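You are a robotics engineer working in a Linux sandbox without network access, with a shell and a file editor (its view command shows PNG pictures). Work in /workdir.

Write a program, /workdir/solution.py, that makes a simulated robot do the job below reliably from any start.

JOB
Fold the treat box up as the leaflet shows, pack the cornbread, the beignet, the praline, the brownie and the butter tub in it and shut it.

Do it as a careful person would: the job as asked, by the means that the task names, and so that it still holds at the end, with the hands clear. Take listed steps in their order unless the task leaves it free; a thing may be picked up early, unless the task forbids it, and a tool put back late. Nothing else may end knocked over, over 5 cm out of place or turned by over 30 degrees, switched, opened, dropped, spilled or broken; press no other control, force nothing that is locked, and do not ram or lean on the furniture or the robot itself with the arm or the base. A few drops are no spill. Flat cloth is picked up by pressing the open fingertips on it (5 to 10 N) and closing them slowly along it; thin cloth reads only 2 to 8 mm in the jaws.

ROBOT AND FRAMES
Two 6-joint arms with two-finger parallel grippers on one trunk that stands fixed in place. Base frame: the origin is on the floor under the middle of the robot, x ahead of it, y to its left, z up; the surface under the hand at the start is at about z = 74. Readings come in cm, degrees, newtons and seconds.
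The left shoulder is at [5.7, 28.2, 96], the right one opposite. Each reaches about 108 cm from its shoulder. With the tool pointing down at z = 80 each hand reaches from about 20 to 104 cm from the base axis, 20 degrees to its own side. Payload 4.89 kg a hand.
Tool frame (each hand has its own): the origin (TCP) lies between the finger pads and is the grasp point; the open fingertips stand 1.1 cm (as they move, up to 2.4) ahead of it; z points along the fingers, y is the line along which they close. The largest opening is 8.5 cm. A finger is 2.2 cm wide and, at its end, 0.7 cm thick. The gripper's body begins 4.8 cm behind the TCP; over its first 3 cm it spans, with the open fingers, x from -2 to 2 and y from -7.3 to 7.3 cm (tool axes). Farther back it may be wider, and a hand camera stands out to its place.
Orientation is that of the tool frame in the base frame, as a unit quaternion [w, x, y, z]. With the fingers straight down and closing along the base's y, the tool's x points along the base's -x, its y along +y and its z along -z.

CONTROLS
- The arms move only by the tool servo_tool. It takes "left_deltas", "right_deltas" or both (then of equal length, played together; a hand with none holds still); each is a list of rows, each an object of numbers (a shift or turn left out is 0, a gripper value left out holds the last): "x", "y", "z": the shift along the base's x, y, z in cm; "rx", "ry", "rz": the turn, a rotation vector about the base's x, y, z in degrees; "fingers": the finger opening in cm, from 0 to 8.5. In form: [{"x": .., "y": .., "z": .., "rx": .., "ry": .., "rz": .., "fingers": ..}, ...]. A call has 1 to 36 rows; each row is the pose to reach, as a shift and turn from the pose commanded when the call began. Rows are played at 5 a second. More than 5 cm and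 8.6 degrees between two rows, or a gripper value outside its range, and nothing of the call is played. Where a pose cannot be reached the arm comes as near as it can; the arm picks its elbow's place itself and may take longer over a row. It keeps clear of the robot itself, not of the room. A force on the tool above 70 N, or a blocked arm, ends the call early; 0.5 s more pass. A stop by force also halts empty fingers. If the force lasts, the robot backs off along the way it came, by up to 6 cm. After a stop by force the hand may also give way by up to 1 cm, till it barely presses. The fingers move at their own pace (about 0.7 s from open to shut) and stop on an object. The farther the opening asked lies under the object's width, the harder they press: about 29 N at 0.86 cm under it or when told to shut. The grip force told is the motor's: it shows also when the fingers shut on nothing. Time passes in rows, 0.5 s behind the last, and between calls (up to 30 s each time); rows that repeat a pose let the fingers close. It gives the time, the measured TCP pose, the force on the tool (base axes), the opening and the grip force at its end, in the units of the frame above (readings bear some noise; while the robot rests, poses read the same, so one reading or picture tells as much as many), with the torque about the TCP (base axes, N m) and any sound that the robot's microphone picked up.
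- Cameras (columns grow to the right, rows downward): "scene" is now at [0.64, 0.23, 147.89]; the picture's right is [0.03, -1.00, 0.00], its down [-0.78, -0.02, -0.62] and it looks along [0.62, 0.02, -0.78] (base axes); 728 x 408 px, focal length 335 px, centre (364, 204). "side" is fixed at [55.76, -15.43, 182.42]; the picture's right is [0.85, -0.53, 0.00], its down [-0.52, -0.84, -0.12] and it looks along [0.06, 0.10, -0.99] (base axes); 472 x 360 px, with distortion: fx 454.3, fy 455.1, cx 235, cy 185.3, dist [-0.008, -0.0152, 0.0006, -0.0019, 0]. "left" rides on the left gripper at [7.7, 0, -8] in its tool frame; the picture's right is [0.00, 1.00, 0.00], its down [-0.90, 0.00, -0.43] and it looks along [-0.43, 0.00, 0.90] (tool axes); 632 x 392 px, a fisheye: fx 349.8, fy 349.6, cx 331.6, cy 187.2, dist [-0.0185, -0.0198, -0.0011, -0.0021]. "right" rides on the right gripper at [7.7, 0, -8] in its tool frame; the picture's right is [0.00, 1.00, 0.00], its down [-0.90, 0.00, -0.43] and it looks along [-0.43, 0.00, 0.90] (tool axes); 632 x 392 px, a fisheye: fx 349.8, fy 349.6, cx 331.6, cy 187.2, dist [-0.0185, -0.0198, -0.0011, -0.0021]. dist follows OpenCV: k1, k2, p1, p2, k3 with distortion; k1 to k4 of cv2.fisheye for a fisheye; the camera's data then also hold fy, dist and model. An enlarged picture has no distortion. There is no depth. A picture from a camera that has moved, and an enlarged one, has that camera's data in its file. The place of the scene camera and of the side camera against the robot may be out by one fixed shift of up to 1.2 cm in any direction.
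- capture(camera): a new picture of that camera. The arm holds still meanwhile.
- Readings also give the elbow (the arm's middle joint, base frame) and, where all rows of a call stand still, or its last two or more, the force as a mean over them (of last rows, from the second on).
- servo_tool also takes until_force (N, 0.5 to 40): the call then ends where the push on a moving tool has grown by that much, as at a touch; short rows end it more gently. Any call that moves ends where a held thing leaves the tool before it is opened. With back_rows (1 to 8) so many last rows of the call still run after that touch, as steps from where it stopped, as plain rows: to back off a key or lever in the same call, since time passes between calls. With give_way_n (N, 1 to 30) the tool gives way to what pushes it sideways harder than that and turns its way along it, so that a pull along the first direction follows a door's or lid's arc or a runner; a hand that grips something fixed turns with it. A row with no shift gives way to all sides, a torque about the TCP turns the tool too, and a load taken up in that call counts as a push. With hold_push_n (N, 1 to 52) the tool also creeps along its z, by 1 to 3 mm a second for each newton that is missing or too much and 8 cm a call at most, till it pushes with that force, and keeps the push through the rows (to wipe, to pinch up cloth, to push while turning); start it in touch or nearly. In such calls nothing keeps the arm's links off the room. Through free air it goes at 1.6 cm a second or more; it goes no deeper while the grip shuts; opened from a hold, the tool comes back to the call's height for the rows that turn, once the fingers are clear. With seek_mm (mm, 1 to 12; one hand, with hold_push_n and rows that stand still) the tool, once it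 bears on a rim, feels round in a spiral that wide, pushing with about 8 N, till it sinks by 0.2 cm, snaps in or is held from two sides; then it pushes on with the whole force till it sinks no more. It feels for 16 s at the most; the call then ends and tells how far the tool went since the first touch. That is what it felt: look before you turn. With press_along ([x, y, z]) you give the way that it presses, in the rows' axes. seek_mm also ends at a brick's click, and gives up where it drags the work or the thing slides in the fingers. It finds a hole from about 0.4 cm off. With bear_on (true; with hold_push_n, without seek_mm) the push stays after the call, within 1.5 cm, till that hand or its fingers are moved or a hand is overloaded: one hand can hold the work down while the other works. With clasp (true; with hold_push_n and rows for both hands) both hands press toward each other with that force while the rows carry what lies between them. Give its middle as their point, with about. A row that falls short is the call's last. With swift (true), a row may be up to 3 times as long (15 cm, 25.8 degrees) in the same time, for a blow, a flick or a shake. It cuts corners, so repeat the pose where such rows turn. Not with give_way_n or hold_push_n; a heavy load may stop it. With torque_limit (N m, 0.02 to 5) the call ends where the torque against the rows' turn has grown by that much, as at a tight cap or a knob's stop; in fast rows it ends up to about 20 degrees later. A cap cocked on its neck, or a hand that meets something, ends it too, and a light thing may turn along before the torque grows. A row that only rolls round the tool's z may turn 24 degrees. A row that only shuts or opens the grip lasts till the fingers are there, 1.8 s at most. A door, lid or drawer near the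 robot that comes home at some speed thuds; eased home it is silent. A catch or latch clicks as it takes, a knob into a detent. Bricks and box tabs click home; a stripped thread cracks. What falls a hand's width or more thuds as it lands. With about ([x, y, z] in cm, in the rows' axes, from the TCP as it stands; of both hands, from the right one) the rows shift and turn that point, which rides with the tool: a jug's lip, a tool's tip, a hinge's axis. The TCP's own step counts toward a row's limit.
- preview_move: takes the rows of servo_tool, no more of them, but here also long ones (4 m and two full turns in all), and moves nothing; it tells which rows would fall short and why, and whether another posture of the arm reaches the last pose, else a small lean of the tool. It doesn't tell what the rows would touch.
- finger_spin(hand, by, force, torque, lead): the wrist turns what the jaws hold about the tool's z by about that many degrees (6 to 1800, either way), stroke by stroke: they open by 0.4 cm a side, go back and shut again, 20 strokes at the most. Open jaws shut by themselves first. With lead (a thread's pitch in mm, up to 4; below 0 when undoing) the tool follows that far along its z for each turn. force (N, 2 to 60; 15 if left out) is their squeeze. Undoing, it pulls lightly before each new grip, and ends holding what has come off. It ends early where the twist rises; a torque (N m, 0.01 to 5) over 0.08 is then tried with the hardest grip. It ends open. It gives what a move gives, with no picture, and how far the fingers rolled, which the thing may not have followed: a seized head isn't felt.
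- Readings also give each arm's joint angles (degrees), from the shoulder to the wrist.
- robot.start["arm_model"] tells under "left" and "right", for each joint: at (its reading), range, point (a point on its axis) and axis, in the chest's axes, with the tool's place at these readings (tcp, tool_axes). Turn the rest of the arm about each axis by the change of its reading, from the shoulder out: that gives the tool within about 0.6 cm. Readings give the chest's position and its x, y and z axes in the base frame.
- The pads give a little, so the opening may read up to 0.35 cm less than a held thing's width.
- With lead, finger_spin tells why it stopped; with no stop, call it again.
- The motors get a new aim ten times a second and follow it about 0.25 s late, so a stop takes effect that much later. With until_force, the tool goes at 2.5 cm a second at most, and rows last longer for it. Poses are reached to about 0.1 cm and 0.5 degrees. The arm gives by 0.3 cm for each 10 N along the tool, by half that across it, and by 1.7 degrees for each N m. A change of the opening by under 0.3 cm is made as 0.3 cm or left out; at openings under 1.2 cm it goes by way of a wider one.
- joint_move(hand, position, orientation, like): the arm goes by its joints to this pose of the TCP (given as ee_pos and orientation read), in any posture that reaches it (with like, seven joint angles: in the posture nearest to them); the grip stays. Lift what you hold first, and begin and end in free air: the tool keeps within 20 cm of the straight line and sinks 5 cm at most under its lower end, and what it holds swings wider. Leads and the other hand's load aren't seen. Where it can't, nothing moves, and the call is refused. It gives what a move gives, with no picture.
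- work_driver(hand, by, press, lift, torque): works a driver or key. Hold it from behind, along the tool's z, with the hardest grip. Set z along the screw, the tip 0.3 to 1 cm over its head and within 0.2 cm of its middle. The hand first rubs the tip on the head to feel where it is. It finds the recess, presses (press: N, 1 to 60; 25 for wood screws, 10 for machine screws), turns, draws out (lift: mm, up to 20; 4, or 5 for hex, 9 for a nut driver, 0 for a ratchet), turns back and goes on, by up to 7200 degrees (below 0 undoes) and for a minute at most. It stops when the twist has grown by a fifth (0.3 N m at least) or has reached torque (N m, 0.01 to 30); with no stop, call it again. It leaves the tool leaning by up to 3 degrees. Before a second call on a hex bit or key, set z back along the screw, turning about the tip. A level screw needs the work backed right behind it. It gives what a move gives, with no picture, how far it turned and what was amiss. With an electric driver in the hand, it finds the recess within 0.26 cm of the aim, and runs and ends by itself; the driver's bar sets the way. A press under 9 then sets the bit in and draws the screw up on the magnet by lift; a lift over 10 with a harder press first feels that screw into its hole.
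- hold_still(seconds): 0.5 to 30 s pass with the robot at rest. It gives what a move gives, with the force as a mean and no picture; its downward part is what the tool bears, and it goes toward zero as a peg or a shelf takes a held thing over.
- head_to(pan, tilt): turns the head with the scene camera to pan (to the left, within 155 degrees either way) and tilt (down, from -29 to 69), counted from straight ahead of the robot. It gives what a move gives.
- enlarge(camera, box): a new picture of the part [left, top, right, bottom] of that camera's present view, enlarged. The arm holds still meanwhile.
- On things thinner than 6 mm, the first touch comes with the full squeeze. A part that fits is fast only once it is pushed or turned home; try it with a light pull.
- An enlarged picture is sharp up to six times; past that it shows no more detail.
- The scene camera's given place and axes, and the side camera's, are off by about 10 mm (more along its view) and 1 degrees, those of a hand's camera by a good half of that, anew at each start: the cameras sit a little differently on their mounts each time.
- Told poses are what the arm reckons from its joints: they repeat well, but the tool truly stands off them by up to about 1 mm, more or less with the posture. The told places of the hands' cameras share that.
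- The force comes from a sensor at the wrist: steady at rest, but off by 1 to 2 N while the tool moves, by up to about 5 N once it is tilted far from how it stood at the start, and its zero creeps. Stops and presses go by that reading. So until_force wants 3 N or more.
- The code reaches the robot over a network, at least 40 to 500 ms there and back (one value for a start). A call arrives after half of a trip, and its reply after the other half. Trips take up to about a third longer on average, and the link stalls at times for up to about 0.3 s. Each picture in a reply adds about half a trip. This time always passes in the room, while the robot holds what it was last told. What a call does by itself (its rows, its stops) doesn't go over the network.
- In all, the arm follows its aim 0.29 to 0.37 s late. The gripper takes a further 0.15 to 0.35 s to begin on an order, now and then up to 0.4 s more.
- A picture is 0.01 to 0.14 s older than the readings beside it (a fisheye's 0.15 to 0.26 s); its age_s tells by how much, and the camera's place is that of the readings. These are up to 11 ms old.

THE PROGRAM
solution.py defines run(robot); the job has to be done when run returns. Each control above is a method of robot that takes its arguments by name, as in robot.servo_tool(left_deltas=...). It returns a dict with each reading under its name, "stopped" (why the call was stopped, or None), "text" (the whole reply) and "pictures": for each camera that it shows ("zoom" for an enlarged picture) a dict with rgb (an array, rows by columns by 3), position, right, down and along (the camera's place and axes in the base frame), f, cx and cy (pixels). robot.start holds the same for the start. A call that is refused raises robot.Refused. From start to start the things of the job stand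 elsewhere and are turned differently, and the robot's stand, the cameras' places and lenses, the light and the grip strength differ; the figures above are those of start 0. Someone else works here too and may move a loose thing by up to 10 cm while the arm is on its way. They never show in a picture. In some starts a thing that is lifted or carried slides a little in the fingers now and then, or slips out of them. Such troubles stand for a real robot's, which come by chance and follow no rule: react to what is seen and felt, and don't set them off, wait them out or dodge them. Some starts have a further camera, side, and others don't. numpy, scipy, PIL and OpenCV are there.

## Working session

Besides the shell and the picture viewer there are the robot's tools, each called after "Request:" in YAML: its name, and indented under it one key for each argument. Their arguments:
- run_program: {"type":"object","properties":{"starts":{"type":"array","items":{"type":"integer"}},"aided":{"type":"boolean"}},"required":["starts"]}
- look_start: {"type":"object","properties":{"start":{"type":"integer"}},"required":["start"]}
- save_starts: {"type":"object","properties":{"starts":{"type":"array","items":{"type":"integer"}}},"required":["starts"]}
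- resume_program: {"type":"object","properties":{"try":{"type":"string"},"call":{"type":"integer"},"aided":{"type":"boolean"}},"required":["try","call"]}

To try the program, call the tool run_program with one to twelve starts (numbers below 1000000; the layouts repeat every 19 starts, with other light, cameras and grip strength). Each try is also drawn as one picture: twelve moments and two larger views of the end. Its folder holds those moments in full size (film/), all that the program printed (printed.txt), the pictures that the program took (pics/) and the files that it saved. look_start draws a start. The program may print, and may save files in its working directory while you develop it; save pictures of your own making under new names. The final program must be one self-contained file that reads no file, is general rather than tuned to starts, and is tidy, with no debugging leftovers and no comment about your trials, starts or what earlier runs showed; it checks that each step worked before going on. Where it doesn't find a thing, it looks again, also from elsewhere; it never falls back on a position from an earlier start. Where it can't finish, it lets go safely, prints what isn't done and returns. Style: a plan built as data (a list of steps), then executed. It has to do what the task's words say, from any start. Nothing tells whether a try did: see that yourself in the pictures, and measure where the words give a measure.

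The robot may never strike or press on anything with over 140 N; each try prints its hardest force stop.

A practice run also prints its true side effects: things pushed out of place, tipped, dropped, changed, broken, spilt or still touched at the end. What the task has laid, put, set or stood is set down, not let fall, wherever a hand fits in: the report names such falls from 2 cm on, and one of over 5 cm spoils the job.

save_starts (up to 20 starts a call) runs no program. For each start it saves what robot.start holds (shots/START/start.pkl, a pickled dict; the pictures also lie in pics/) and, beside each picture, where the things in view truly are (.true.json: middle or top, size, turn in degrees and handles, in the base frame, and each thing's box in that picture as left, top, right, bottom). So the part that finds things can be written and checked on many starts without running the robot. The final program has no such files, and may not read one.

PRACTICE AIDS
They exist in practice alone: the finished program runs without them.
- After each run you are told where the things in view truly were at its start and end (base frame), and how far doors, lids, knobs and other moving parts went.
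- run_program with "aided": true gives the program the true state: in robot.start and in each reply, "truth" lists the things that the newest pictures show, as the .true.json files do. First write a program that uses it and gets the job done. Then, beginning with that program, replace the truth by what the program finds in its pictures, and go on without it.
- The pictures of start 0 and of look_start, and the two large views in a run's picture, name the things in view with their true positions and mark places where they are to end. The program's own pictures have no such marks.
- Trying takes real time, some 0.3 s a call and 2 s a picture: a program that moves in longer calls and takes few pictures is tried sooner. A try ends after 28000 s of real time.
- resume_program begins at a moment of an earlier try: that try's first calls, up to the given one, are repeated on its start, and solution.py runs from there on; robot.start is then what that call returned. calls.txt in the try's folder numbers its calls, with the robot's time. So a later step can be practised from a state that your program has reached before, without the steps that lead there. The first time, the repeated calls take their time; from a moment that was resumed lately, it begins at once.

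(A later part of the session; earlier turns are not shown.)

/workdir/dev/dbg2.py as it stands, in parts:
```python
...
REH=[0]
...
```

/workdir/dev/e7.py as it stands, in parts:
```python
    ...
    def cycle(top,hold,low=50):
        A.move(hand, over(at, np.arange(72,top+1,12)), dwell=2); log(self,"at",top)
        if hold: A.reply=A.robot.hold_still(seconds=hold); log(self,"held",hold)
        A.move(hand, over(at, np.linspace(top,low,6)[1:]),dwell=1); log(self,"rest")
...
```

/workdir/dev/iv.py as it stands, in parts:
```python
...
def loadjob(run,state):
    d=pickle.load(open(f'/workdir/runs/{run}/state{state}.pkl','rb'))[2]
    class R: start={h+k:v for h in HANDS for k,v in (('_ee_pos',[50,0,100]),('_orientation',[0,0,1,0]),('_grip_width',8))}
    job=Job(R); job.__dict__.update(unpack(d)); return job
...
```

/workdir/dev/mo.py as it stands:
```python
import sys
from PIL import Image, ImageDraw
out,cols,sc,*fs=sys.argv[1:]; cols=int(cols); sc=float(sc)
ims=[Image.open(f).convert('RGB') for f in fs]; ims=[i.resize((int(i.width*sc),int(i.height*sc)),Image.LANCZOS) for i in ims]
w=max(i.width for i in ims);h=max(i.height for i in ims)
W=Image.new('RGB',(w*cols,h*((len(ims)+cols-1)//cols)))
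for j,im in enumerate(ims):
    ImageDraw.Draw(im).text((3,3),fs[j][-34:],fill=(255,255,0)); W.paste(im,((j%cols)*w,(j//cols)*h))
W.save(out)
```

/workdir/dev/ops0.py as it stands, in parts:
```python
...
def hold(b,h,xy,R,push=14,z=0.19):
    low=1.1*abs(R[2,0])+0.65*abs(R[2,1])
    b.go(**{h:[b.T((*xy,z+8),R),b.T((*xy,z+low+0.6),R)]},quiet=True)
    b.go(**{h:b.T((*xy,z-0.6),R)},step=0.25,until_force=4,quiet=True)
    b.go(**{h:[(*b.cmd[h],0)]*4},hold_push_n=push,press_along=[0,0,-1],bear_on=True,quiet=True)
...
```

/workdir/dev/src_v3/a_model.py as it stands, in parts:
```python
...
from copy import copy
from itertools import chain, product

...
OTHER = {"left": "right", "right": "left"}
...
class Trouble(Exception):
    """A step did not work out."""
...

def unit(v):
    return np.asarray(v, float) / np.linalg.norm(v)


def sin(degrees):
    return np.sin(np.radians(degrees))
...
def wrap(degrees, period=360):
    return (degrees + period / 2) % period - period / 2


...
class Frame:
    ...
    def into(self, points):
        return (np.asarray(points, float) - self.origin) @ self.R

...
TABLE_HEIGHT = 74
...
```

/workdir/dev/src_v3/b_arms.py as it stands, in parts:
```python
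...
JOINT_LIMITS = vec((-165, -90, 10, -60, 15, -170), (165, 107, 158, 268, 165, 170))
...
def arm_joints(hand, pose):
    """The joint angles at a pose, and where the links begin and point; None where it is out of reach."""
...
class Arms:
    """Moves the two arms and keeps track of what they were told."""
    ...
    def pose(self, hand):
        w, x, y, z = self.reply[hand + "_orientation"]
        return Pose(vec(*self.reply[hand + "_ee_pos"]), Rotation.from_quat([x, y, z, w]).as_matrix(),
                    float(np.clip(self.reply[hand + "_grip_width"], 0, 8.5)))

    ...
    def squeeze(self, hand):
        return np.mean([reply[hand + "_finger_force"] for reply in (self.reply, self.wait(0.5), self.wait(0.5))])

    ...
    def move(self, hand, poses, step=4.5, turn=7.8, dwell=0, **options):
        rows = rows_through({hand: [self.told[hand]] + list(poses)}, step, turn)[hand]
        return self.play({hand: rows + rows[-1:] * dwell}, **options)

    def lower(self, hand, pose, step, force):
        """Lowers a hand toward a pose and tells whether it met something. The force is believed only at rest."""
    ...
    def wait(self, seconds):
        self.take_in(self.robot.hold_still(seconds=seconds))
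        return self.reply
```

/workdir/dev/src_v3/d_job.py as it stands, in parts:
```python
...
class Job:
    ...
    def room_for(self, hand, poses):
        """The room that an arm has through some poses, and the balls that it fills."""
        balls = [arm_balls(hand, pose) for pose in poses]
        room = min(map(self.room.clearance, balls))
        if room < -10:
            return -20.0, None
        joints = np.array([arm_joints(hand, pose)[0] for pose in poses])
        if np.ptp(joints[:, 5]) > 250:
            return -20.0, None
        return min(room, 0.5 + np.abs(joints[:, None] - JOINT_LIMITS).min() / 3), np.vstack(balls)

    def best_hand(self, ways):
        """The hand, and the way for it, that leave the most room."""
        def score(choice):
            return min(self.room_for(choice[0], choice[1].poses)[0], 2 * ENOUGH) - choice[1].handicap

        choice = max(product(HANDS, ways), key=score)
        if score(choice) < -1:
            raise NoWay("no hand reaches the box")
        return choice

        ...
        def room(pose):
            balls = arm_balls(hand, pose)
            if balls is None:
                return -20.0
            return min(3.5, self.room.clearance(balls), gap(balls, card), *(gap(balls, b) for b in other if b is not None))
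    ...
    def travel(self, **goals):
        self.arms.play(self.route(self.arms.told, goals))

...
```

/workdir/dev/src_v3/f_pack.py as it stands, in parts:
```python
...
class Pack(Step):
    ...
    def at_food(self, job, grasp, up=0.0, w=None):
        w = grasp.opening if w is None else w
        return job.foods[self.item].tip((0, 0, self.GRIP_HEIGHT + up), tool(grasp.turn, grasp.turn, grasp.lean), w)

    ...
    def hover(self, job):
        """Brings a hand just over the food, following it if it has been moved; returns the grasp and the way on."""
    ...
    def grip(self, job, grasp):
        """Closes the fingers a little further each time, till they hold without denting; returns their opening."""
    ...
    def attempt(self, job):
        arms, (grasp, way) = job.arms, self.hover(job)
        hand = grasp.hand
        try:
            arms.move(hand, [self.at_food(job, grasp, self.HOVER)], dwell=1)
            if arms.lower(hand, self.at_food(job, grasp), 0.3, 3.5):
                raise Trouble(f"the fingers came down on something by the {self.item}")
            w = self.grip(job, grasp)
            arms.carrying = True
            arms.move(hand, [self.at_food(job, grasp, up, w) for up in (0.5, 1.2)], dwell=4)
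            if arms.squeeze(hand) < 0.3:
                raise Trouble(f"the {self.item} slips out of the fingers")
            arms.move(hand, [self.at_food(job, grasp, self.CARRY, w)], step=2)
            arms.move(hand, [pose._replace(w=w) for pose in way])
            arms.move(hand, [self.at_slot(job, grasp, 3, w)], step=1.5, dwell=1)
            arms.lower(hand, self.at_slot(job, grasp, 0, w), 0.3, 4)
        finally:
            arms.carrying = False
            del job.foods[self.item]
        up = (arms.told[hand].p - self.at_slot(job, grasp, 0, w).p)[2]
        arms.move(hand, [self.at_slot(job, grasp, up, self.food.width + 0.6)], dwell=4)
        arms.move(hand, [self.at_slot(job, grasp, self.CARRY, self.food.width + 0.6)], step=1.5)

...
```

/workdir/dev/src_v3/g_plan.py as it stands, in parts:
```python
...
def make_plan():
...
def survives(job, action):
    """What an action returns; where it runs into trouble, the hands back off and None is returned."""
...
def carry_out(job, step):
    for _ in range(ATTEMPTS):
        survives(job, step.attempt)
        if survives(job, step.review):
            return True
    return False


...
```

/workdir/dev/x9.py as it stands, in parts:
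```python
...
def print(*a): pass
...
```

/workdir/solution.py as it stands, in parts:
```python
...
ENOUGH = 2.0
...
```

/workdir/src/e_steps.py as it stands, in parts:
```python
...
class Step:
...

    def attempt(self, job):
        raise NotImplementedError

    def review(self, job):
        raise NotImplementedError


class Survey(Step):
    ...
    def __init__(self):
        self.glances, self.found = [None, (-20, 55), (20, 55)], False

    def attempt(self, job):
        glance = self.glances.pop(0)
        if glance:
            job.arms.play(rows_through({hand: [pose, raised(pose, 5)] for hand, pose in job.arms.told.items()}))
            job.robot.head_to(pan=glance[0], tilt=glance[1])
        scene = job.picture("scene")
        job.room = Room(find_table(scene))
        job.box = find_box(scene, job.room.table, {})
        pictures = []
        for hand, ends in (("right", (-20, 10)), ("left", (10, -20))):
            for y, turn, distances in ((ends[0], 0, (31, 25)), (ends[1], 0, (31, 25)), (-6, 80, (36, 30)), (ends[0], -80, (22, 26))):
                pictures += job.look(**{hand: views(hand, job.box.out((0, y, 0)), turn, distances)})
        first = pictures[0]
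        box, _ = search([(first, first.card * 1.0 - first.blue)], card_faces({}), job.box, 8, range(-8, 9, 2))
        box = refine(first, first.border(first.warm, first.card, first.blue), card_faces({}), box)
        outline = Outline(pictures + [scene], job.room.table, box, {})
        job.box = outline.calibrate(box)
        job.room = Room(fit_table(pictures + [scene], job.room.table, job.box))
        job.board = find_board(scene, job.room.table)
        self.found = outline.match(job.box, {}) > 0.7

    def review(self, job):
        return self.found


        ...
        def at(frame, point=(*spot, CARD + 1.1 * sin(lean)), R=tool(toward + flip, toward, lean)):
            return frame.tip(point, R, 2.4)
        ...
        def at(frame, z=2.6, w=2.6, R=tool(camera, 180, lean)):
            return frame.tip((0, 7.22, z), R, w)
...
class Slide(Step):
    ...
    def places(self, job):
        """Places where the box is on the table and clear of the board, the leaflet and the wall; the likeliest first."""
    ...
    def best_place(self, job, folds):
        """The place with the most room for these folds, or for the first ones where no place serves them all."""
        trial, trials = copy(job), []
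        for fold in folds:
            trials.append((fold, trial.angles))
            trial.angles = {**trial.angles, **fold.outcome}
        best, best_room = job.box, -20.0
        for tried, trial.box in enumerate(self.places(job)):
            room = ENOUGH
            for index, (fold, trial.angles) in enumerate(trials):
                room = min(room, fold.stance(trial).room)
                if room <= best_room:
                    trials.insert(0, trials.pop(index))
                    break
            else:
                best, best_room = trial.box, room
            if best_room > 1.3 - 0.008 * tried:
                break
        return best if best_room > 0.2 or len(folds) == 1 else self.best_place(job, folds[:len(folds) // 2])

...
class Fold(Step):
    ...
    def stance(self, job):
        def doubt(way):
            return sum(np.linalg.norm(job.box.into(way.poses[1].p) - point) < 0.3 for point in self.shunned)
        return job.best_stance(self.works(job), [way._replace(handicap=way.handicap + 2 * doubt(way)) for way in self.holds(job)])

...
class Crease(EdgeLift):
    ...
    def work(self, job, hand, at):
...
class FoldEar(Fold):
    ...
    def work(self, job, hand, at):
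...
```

```bash
cd /workdir; python3 - <<'E'
p='src/d_job.py'; s=open(p).read()
old='''        return min(room, 0.5 + np.abs(joints[:, None] - JOINT_LIMITS).min() / 3), np.vstack(balls)
'''
new='''        on_table = [b[0, 2] < TABLE_HEIGHT + 1.6 and pose.w == 0 for b, pose in zip(balls, poses)]
        bent = joints[on_table, 2].max(initial=0)
        return min(room, 0.5 + np.abs(joints[:, None] - JOINT_LIMITS).min() / 3, (152 - bent) / 5), np.vstack(balls)
'''
assert old in s
s=s.replace(old,new).replace('''"""The room that an arm has through some poses, and the balls that it fills."""''','''"""The room that an arm has through some poses, and the balls that it fills.

        A tightly bent elbow counts as little room where shut fingers graze the table: the arm chatters there.
        """''')
open(p,'w').write(s)
E
cat > /tmp/q.py <<'E'
import sys; A=sys.argv[1:]; sys.argv=['x']; __name__='x'
exec(open('/workdir/dev/iv.py').read())
REH[0]=1
for run in A:
    for s in (1,11):
        job=loadjob(run,s); st=make_plan()[s]; t=time.time(); job.box=g=st.best_place(job,st.folds); o=[]; t=time.time()-t
        for f in st.folds:
            S=f.stance(job); job.angles={**job.angles,**f.outcome}
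            o.append(f"{S.hand[0]}{S.room:.1f}/{arm_joints(S.hand,S.work.poses[1])[0][2]:.0f}/{arm_joints(OTHER[S.hand],S.hold.poses[1])[0][2]:.0f}" if S.hand else '-')
        print(run[4:],s,job.room.table.into(g.origin)[:2].round(0),round(wrap(g.yaw-job.room.table.yaw)),f"{t:.0f}s",*o,flush=True)
E
(python3 /tmp/q.py 088_start52 086_start46 081_start44 081_start39 088_start53 > /tmp/o1 &  python3 /tmp/q.py 081_start78 081_start42 086_start47 086_start51 088_start75 > /tmp/o2; wait); cat /tmp/o1 /tmp/o2
```

```text
start52 1 [ 17. -43.] 0 2s r2.0/125/107 l2.0/105/140 l2.0/74/131 r2.0/129/115 l2.0/116/150 l2.0/100/147 l2.0/111/145 l2.0/117/145
start52 11 [ 17. -32.] 0 1s r1.8/130/100 l1.6/81/126 r2.0/140/93 r2.0/146/130 r2.0/146/130 r2.0/144/130
start46 1 [ 17. -41.] 0 2s r2.0/131/113 l2.0/111/146 l1.6/81/118 r2.0/136/123 l2.0/122/153 l1.5/108/145 l1.6/118/148 l2.0/124/152
start46 11 [ 17. -37.] 10 26s l0.8/56/148 l0.8/69/124 r2.0/141/86 r2.0/141/133 r2.0/141/133 r2.0/139/133
start44 1 [ 17. -42.] 10 9s l1.6/73/151 l2.0/87/139 r1.9/153/93 r2.0/128/107 r2.0/147/117 l2.0/88/149 l2.0/100/143 l2.0/108/143
start44 11 [ 16. -32.] 10 19s l0.9/35/151 l1.1/47/131 r2.0/136/79 r2.0/134/124 r2.0/134/124 r2.0/131/124
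start39 1 [ 20. -52.] 10 34s l1.0/69/149 l1.9/82/124 r0.9/155/90 r2.0/136/104 r2.0/148/113 l2.0/85/150 l2.0/96/145 l2.0/105/145
start39 11 [ 17. -36.] 10 21s l0.8/49/156 l0.8/62/124 r2.0/141/86 r2.0/139/129 r2.0/139/129 r2.0/137/129
start53 1 [ 18. -42.] 10 31s r1.0/130/108 l2.0/98/144 r0.9/157/105 r2.0/132/117 l1.9/111/143 l2.0/100/146 l2.0/111/148 l2.0/118/148
start53 11 [ 14. -33.] 20 18s l0.9/61/153 l0.9/60/133 r2.0/139/97 r2.0/136/136 r2.0/135/136 r2.0/133/136
start78 1 [ 18. -42.] -10 85s r2.0/139/93 l1.5/84/132 l-3.7/39/131 r2.0/141/105 l0.1/96/151 l-0.0/72/151 l0.3/90/139 l1.9/103/139
start78 11 [ 14. -32.] 0 68s l2.0/24/150 l-3.9/49/137 r-0.2/153/81 r2.0/148/120 r2.0/148/120 r0.8/145/120
start42 1 [ 17. -42.] 10 10s l1.5/71/152 l2.0/85/139 r1.8/153/91 r2.0/128/105 r1.7/148/116 l2.0/86/149 l2.0/98/143 l2.0/107/143
start42 11 [ 14. -33.] 20 18s l0.9/33/143 l1.9/42/123 r2.0/137/82 r2.0/126/124 r2.0/125/124 r2.0/123/124
start47 1 [ 17. -41.] 0 2s l2.0/90/146 l2.0/111/138 r1.8/154/107 r2.0/128/118 l2.0/121/148 l1.5/105/147 l1.6/116/140 l2.0/121/144
start47 11 [ 17. -30.] 0 1s r2.0/129/105 l2.0/88/125 r2.0/138/98 r2.0/147/133 r2.0/147/133 r2.0/145/133
start51 1 [ 17. -41.] 0 2s r2.0/129/104 l2.0/93/143 r1.3/155/92 r2.0/131/107 l2.0/105/152 l1.5/89/146 l1.6/101/145 l2.0/108/147
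start51 11 [ 20. -32.] -10 15s r1.1/135/84 l1.0/62/123 r1.6/144/88 r1.6/149/112 r1.6/149/112 r1.6/146/112
start75 1 [ 20. -51.] 10 41s l1.0/71/150 l1.9/84/124 r0.7/156/91 r2.0/137/105 r2.0/148/122 l2.0/86/152 l2.0/97/146 l2.0/106/146
start75 11 [ 17. -35.] 10 20s l0.8/51/147 l0.8/65/125 r2.0/142/83 r2.0/141/130 r2.0/141/130 r2.0/138/130
```

```bash
cd /workdir; python3 - <<'E'
p='src/d_job.py'; s=open(p).read()
old=s[s.index("        on_table = [b[0, 2]"):s.index("    def best_hand")]
new='''        grazing = [b[0, 2] < TABLE_HEIGHT + 1.6 and pose.w == 0 for b, pose in zip(balls, poses)]
        elbow_room = max((152 - joints[grazing, 2].max(initial=0)) / 5, 0.35)
        return min(room, elbow_room, 0.5 + np.abs(joints[:, None] - JOINT_LIMITS).min() / 3), np.vstack(balls)

'''
s=s.replace(old,new); open(p,'w').write(s)
p='src/g_plan.py'; s=open(p).read()
old='''        if survives(job, step.review):
            return True
'''
new='''        done = survives(job, step.review)
        if done or done is None and survives(job, step.review):
            return True
'''
assert old in s
s=s.replace(old,new); open(p,'w').write(s)
E
(python3 /tmp/q.py 081_start78 > /tmp/o1 & python3 /tmp/q.py 086_start62 088_start76 > /tmp/o2; wait); cat /tmp/o1 /tmp/o2; ls runs/002_start0/pics/*zoom.png | head -3; ls /tmp/*.png | head -30
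```

```text
start78 1 [ 18. -42.] -10 87s r2.0/139/93 l1.5/84/132 l-3.7/39/131 r2.0/141/105 l0.1/96/151 l-0.0/72/151 l0.3/90/139 l1.9/103/139
start78 11 [ 12. -33.] 30 33s l0.7/35/143 r0.3/157/74 r2.0/141/76 r2.0/125/121 r2.0/125/121 r2.0/122/121
start62 1 [ 17. -42.] 0 2s r2.0/85/76 l2.0/71/103 r2.0/122/56 r2.0/89/69 l2.0/83/113 l1.7/52/118 l2.0/71/121 l2.0/77/107
start62 11 [ 17. -33.] -10 2s r2.0/99/58 r2.0/128/48 r2.0/116/57 r2.0/118/82 r2.0/119/82 r2.0/118/82
start76 1 [ 11. -41.] 0 15s l2.0/38/97 r2.0/99/68 r1.9/91/81 r2.0/50/93 r2.0/109/105 l2.0/73/73 l1.6/82/77 l2.0/93/69
start76 11 [ 12. -34.] -40 20s r0.8/81/58 r2.0/114/49 r2.0/100/58 r0.4/97/92 r0.4/97/92 r0.4/96/92
runs/002_start0/pics/001_zoom.png
runs/002_start0/pics/002_zoom.png
runs/002_start0/pics/003_zoom.png
/tmp/a.png
/tmp/b.png
/tmp/c.png
/tmp/m.png
/tmp/m0.png
/tmp/m1.png
/tmp/m2.png
```

```bash
cd /workdir; python3 dev/mo.py /tmp/m.png 5 0.35 runs/002_start0/pics/0{01,02,03,04,05,06,07,08,09,10}_zoom.png; ls pics
```

```text
(no output)
```

View /tmp/m.png

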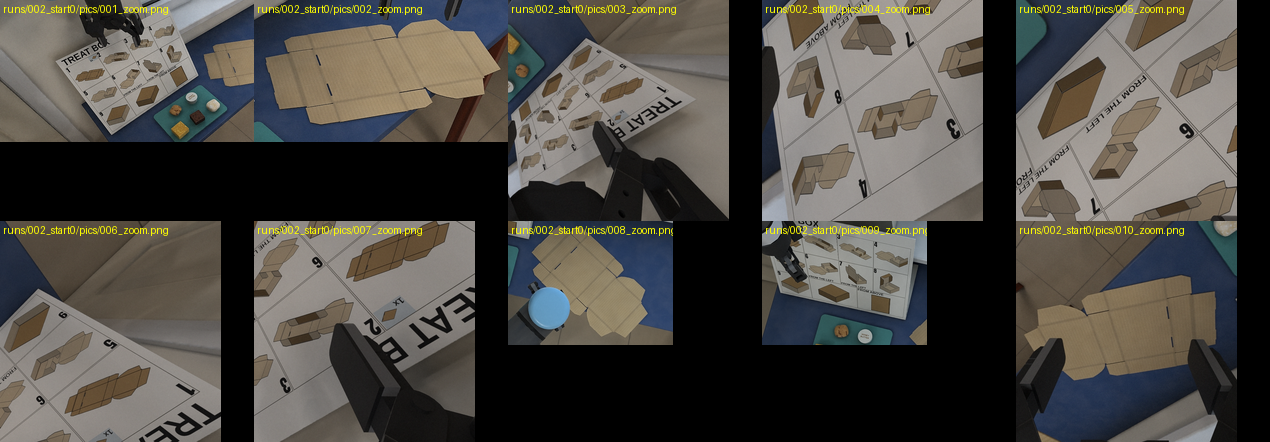

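```bash
cd /workdir; python3 - <<'E'
from PIL import Image
a=Image.open('runs/002_start0/pics/001_zoom.png').convert('RGB'); print(a.size)
b=Image.open('runs/002_start0/pics/004_zoom.png').convert('RGB').rotate(150,expand=False,resample=Image.BICUBIC)
a=a.crop((150,30,560,400)).resize((820,740),Image.LANCZOS)
W=Image.new('RGB',(820+b.width,740)); W.paste(a,(0,0)); W.paste(b,(820,0)); W.save('/tmp/m.png')
E
```

```text
(728, 408)
```

View /tmp/m.png

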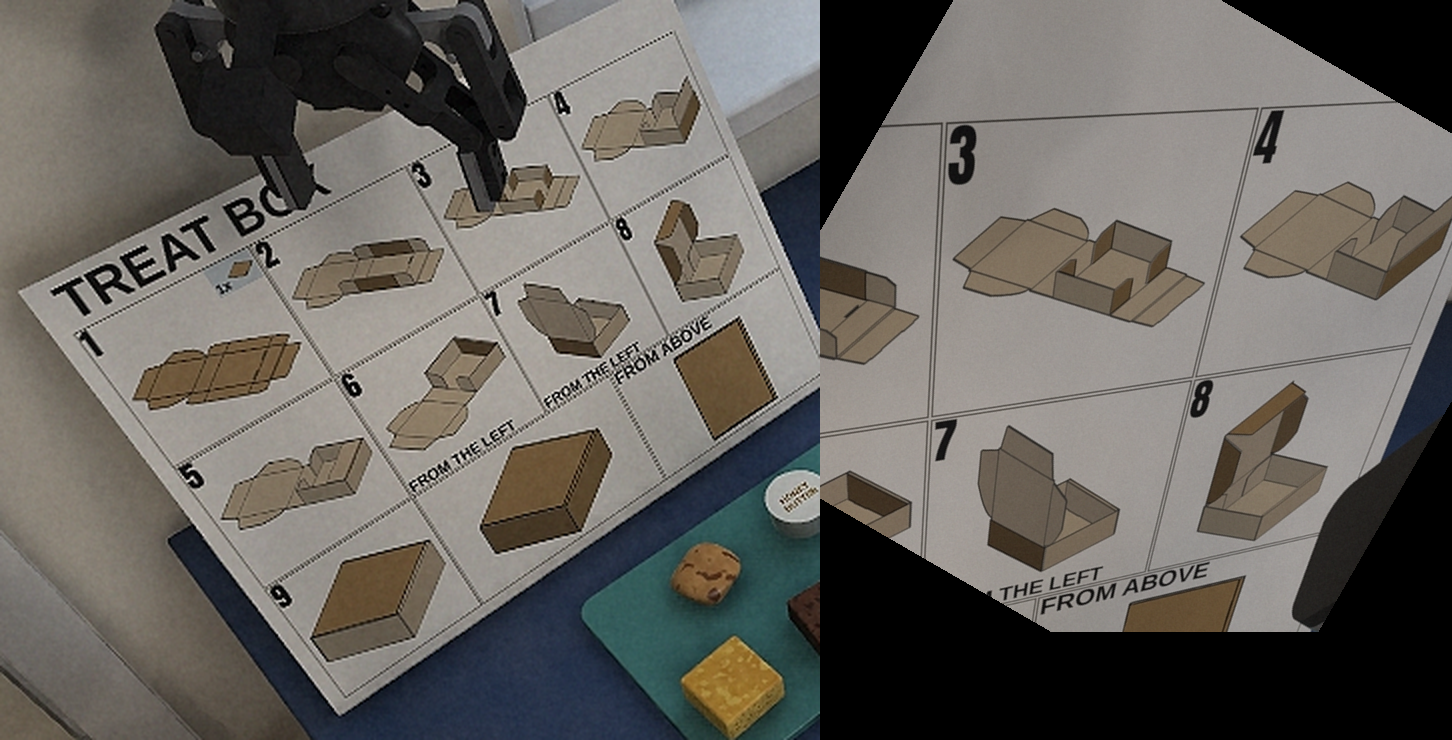

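```bash
cd /workdir; python3 - <<'E'
p='src/f_pack.py'; s=open(p).read()
old=s[s.index("    def attempt(self, job):"):s.index("    def review(self, job):")]
new='''    def set_down(self, job, grasp, at, w):
        """Lowers the held food till it rests, lets it go and lifts the hand."""
        arms, hand, wide = job.arms, grasp.hand, self.food.width + 0.6
        arms.move(hand, [at(job, grasp, 3, w)], step=1.5, dwell=1)
        arms.lower(hand, at(job, grasp, 0, w), 0.3, 4)
        arms.carrying = False
        up = (arms.told[hand].p - at(job, grasp, 0, w).p)[2]
        arms.move(hand, [at(job, grasp, up, wide)], dwell=4)
        arms.move(hand, [at(job, grasp, self.CARRY, wide)], step=1.5)

    def carry(self, job, grasp, way, w):
        """Takes the gripped food over its slot; where the arm does not get there, it puts the food back."""
        arms, hand = job.arms, grasp.hand
        arms.carrying = True
        arms.move(hand, [self.at_food(job, grasp, up, w) for up in (0.5, 1.2)], dwell=4)
        if arms.squeeze(hand) < 0.3:
            arms.carrying = False
            self.set_down(job, grasp, self.at_food, self.food.width + 0.6)
            raise Trouble(f"the {self.item} slips out of the fingers")
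        try:
            arms.move(hand, [self.at_food(job, grasp, self.CARRY, w)], step=2)
            arms.move(hand, [pose._replace(w=w) for pose in way])
        except Trouble:
            arms.wait(0.5)
            if arms.squeeze(hand) > 0.3:
                job.travel(**{hand: self.at_food(job, grasp, self.CARRY, w)})
                self.set_down(job, grasp, self.at_food, w)
            raise

    def attempt(self, job):
        arms, (grasp, way) = job.arms, self.hover(job)
        try:
            arms.move(grasp.hand, [self.at_food(job, grasp, self.HOVER)], dwell=1)
            if arms.lower(grasp.hand, self.at_food(job, grasp), 0.3, 3.5):
                raise Trouble(f"the fingers came down on something by the {self.item}")
            w = self.grip(job, grasp)
            self.carry(job, grasp, way, w)
            self.set_down(job, grasp, self.at_slot, w)
        finally:
            arms.carrying = False
            del job.foods[self.item]

'''
new=new.replace('''            arms.carrying = False
            self.set_down(job, grasp, self.at_food, self.food.width + 0.6)
''','''            arms.carrying = False
            arms.move(hand, [self.at_food(job, grasp, 0.6, w), self.at_food(job, grasp, 0.6)], dwell=3)
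''')
s=s.replace(old,new); open(p,'w').write(s)
p='src/e_steps.py'; s=open(p).read()
s=s.replace("self.glances, self.found = [None, (-20, 55), (20, 55)], False","self.glances, self.found = cycle([None, (-20, 55), (20, 55), (0, 45)]), False")
s=s.replace("glance = self.glances.pop(0)","glance = next(self.glances)")
open(p,'w').write(s)
p='src/a_model.py'; s=open(p).read()
s=s.replace("from itertools import chain, product","from itertools import chain, cycle, product"); open(p,'w').write(s)
E
cat > dev/x9.py <<'E'
_mv=Arms.move; CNT=[0]
def mv(self,hand,poses,*a,**k):
    poses=list(poses)
    if self.carrying and len(poses)>3 and CNT[0]==0:
        CNT[0]=1; _mv(self,hand,poses[:len(poses)*2//3]); raise Trouble('forced')
    return _mv(self,hand,poses,*a,**k)
Arms.move=mv
def edit_plan(plan): return plan[:19]
E
dev/mk2.sh dev/x9.py 088_start55 17
```

```text
/workdir/runs/088_start55 call 373
```

Request:
resume_program:
  try: "088_start55"
  call: 373

```text
start 55: the program ran to its end; ended at 974 s after 108 calls; force stops 1, the hardest at 70 N; side effects: none; picture: runs/094_start55/film.png
truly, at the start (base frame, cm): treat box middle [41.5, -21.8, 74.1], turned 175.0 degrees; cornbread middle [32.2, 30.6, 75.9], turned -85.0 degrees; treat box inside top [41.5, -21.9, 74.2], turned 175.0 degrees; beignet middle [32.4, 14.6, 76.0], turned -86.0 degrees; praline middle [40.5, 26.8, 75.7], turned -69.0 degrees; brownie middle [32.3, 22.6, 75.8], turned -95.0 degrees; butter tub middle [40.6, 18.8, 75.9], turned -89.0 degrees; box leaflet middle [57.0, 24.0, 87.3], turned -91.0 degrees; treat box left front ear middle [53.7, -12.8, 74.1], turned to -0.0 degrees (shut 90.0, open 0.0); treat box inner wall middle [43.0, -5.9, 74.1], turned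 to -0.0 degrees (shut 90.0, open 0.0); treat box wall top middle [42.8, -8.8, 74.1], turned to -0.0 degrees (shut 90.0, open 0.0); treat box front wall middle [42.5, -11.7, 74.1], turned to -0.0 degrees (shut 90.0, open 0.0); teal cutting board middle [36.3, 22.7, 74.4], turned -89.0 degrees; treat box left side middle [52.8, -22.9, 74.1], turned to -0.0 degrees (shut 90.0, open 0.0); treat box right front ear middle [31.2, -10.6, 74.1], turned to -0.0 degrees (shut 90.0, open 0.0); treat box left back ear middle [51.8, -32.9, 74.1], turned to 0.0 degrees (shut 90.0, open 0.0)
truly, at the end (base frame, cm): treat box middle [41.5, -6.3, 74.1], turned 179.0 degrees; cornbread middle [44.9, -10.6, 75.3], turned -90.0 degrees; treat box inside top [41.5, -6.4, 74.2], turned 179.0 degrees; beignet middle [38.2, -10.8, 75.4], turned -91.0 degrees; praline middle [40.5, 26.8, 75.7], turned -69.0 degrees; brownie middle [32.3, 22.6, 75.8], turned -95.0 degrees; butter tub middle [40.6, 18.8, 75.9], turned -89.0 degrees; treat box left lid wing middle [49.1, -21.0, 84.5], turned to 98.6 degrees (shut 90.0, open 0.0); treat box lid flap middle [41.1, -25.5, 90.9], turned to 58.6 degrees (shut 90.0, open 0.0); treat box wall top middle [41.6, 0.9, 79.5], turned to 88.2 degrees (shut 90.0, open 0.0); treat box left side middle [50.0, -6.5, 76.8], turned to 91.3 degrees (shut 90.0, open 0.0); treat box lid middle [41.2, -22.3, 83.0], turned to 19.5 degrees (shut 90.0, open 0.0); treat box left back ear middle [47.0, -13.6, 76.7], turned to 90.3 degrees (shut 90.0, open 0.0); treat box right lid wing middle [33.3, -20.6, 84.5], turned to 99.0 degrees (shut 90.0, open 0.0); treat box inner wall middle [41.6, 0.7, 76.9], turned to 91.0 degrees (shut 90.0, open 0.0); treat box left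 front ear middle [47.2, 0.8, 76.7], turned to 89.6 degrees (shut 90.0, open 0.0)
truly, parts that move: treat box left front ear turns from 90 (shut) to 0 (open) degrees: -0 at the start, -67.4 to 151.8 on the way, 89.6 at the end; treat box inner wall turns from 90 (shut) to 0 (open) degrees: -0 at the start, -0 to 105.9 on the way, 91 at the end; treat box wall top turns from 90 (shut) to 0 (open) degrees: -0 at the start, -0 to 103 on the way, 88.2 at the end; treat box front wall turns from 90 (shut) to 0 (open) degrees: -0 at the start, -0.1 to 90.5 on the way, 89.5 at the end; treat box left side turns from 90 (shut) to 0 (open) degrees: -0 at the start, -0 to 159.9 on the way, 91.3 at the end; treat box right front ear turns from 90 (shut) to 0 (open) degrees: -0 at the start, -60.7 to 151.7 on the way, 89.6 at the end; treat box left back ear turns from 90 (shut) to 0 (open) degrees: 0 at the start, -67.3 to 153.9 on the way, 90.3 at the end; treat box left lid wing turns from 90 (shut) to 0 (open) degrees: 0 at the start, 0 to 167.5 on the way, 98.6 at the end
17 pack the cornbread #373 t791
   hover ? right score0.9 turn270 lean0 open6.4
   grip 4.43 reads 4.51 2.2N
  forced
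   hover ? right score0.9 turn270 lean0 open6.4
   grip 4.39 reads 4.51 2.4N
18 pack the beignet #438 t906
   hover ? left score0.9 turn90 lean0 open6.5
   grip 4.34 reads 4.39 1.9N
ALL DONE t973
```

```bash
cd /workdir; cat src/[a-g]_*.py > solution.py; python3 - <<'E'
import ast,re
s=open('solution.py').read(); t=ast.parse(s)
names=set()
for n in ast.walk(t):
    if isinstance(n,(ast.FunctionDef,ast.ClassDef)): names.add(n.name)
    if isinstance(n,ast.Name) and isinstance(n.ctx,ast.Store): names.add(n.id)
    if isinstance(n,ast.arg): names.add(n.arg)
    if isinstance(n,ast.alias): names.add((n.asname or n.name).split('.')[0])
    if isinstance(n,ast.Attribute) and isinstance(n.ctx,ast.Store): names.add(n.attr)
print([n for n in names if len(re.findall(r'\b'+n+r'\b',s))<2])
print(len(s.splitlines()), max(map(len,s.splitlines())), sum(len(l)>125 for l in s.splitlines()))
print(re.findall(r'.*(?:open\(|truth|pickle|trial|debug|start \d).*',s))
E
python3 -m pyflakes solution.py 2>&1 | head; cp solution.py dev/final_v1.py
```

```text
['run', 'unit']
1764 138 22
['        trial, trials = copy(job), []', '            trials.append((fold, trial.angles))', '            trial.angles = {**trial.angles, **fold.outcome}', '        for tried, trial.box in enumerate(self.places(job)):', '            for index, (fold, trial.angles) in enumerate(trials):', '                room = min(room, fold.stance(trial).room)', '                    trials.insert(0, trials.pop(index))', '                best, best_room = trial.box, room']
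python3.13: No module named pyflakes
```

```bash
cd /workdir; python3 - <<'E'
p='src/a_model.py'; s=open(p).read()
old='''def unit(v):
    return np.asarray(v, float) / np.linalg.norm(v)


'''
assert old in s; open(p,'w').write(s.replace(old,''))
p='src/e_steps.py'; s=open(p).read()
old=s[s.index("        trial, trials = copy(job), []"):s.index("            if best_room > 1.3 - 0.008 * tried:")]
new='''        imagined, stages = copy(job), []
        for fold in folds:
            stages.append((fold, imagined.angles))
            imagined.angles = {**imagined.angles, **fold.outcome}
        best, best_room = job.box, -20.0
        for tried, place in enumerate(self.places(job)):
            room = ENOUGH
            for index, (fold, angles) in enumerate(stages):
                imagined.box, imagined.angles = place, angles
                room = min(room, fold.stance(imagined).room)
                if room <= best_room:
                    stages.insert(0, stages.pop(index))
                    break
            else:
                best, best_room = place, room
'''
open(p,'w').write(s.replace(old,new))
E
python3 /tmp/q.py 088_start52; cat src/[a-g]_*.py > solution.py; cp solution.py dev/final_v1.py; python3 -c "import solution"; rm -rf __pycache__
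```

```text
start52 1 [ 17. -43.] 0 2s r2.0/125/107 l2.0/105/140 l2.0/74/131 r2.0/129/115 l2.0/116/150 l2.0/100/147 l2.0/111/145 l2.0/117/145
start52 11 [ 17. -32.] 0 1s r1.8/130/100 l1.6/81/126 r2.0/140/93 r2.0/146/130 r2.0/146/130 r2.0/144/130
```

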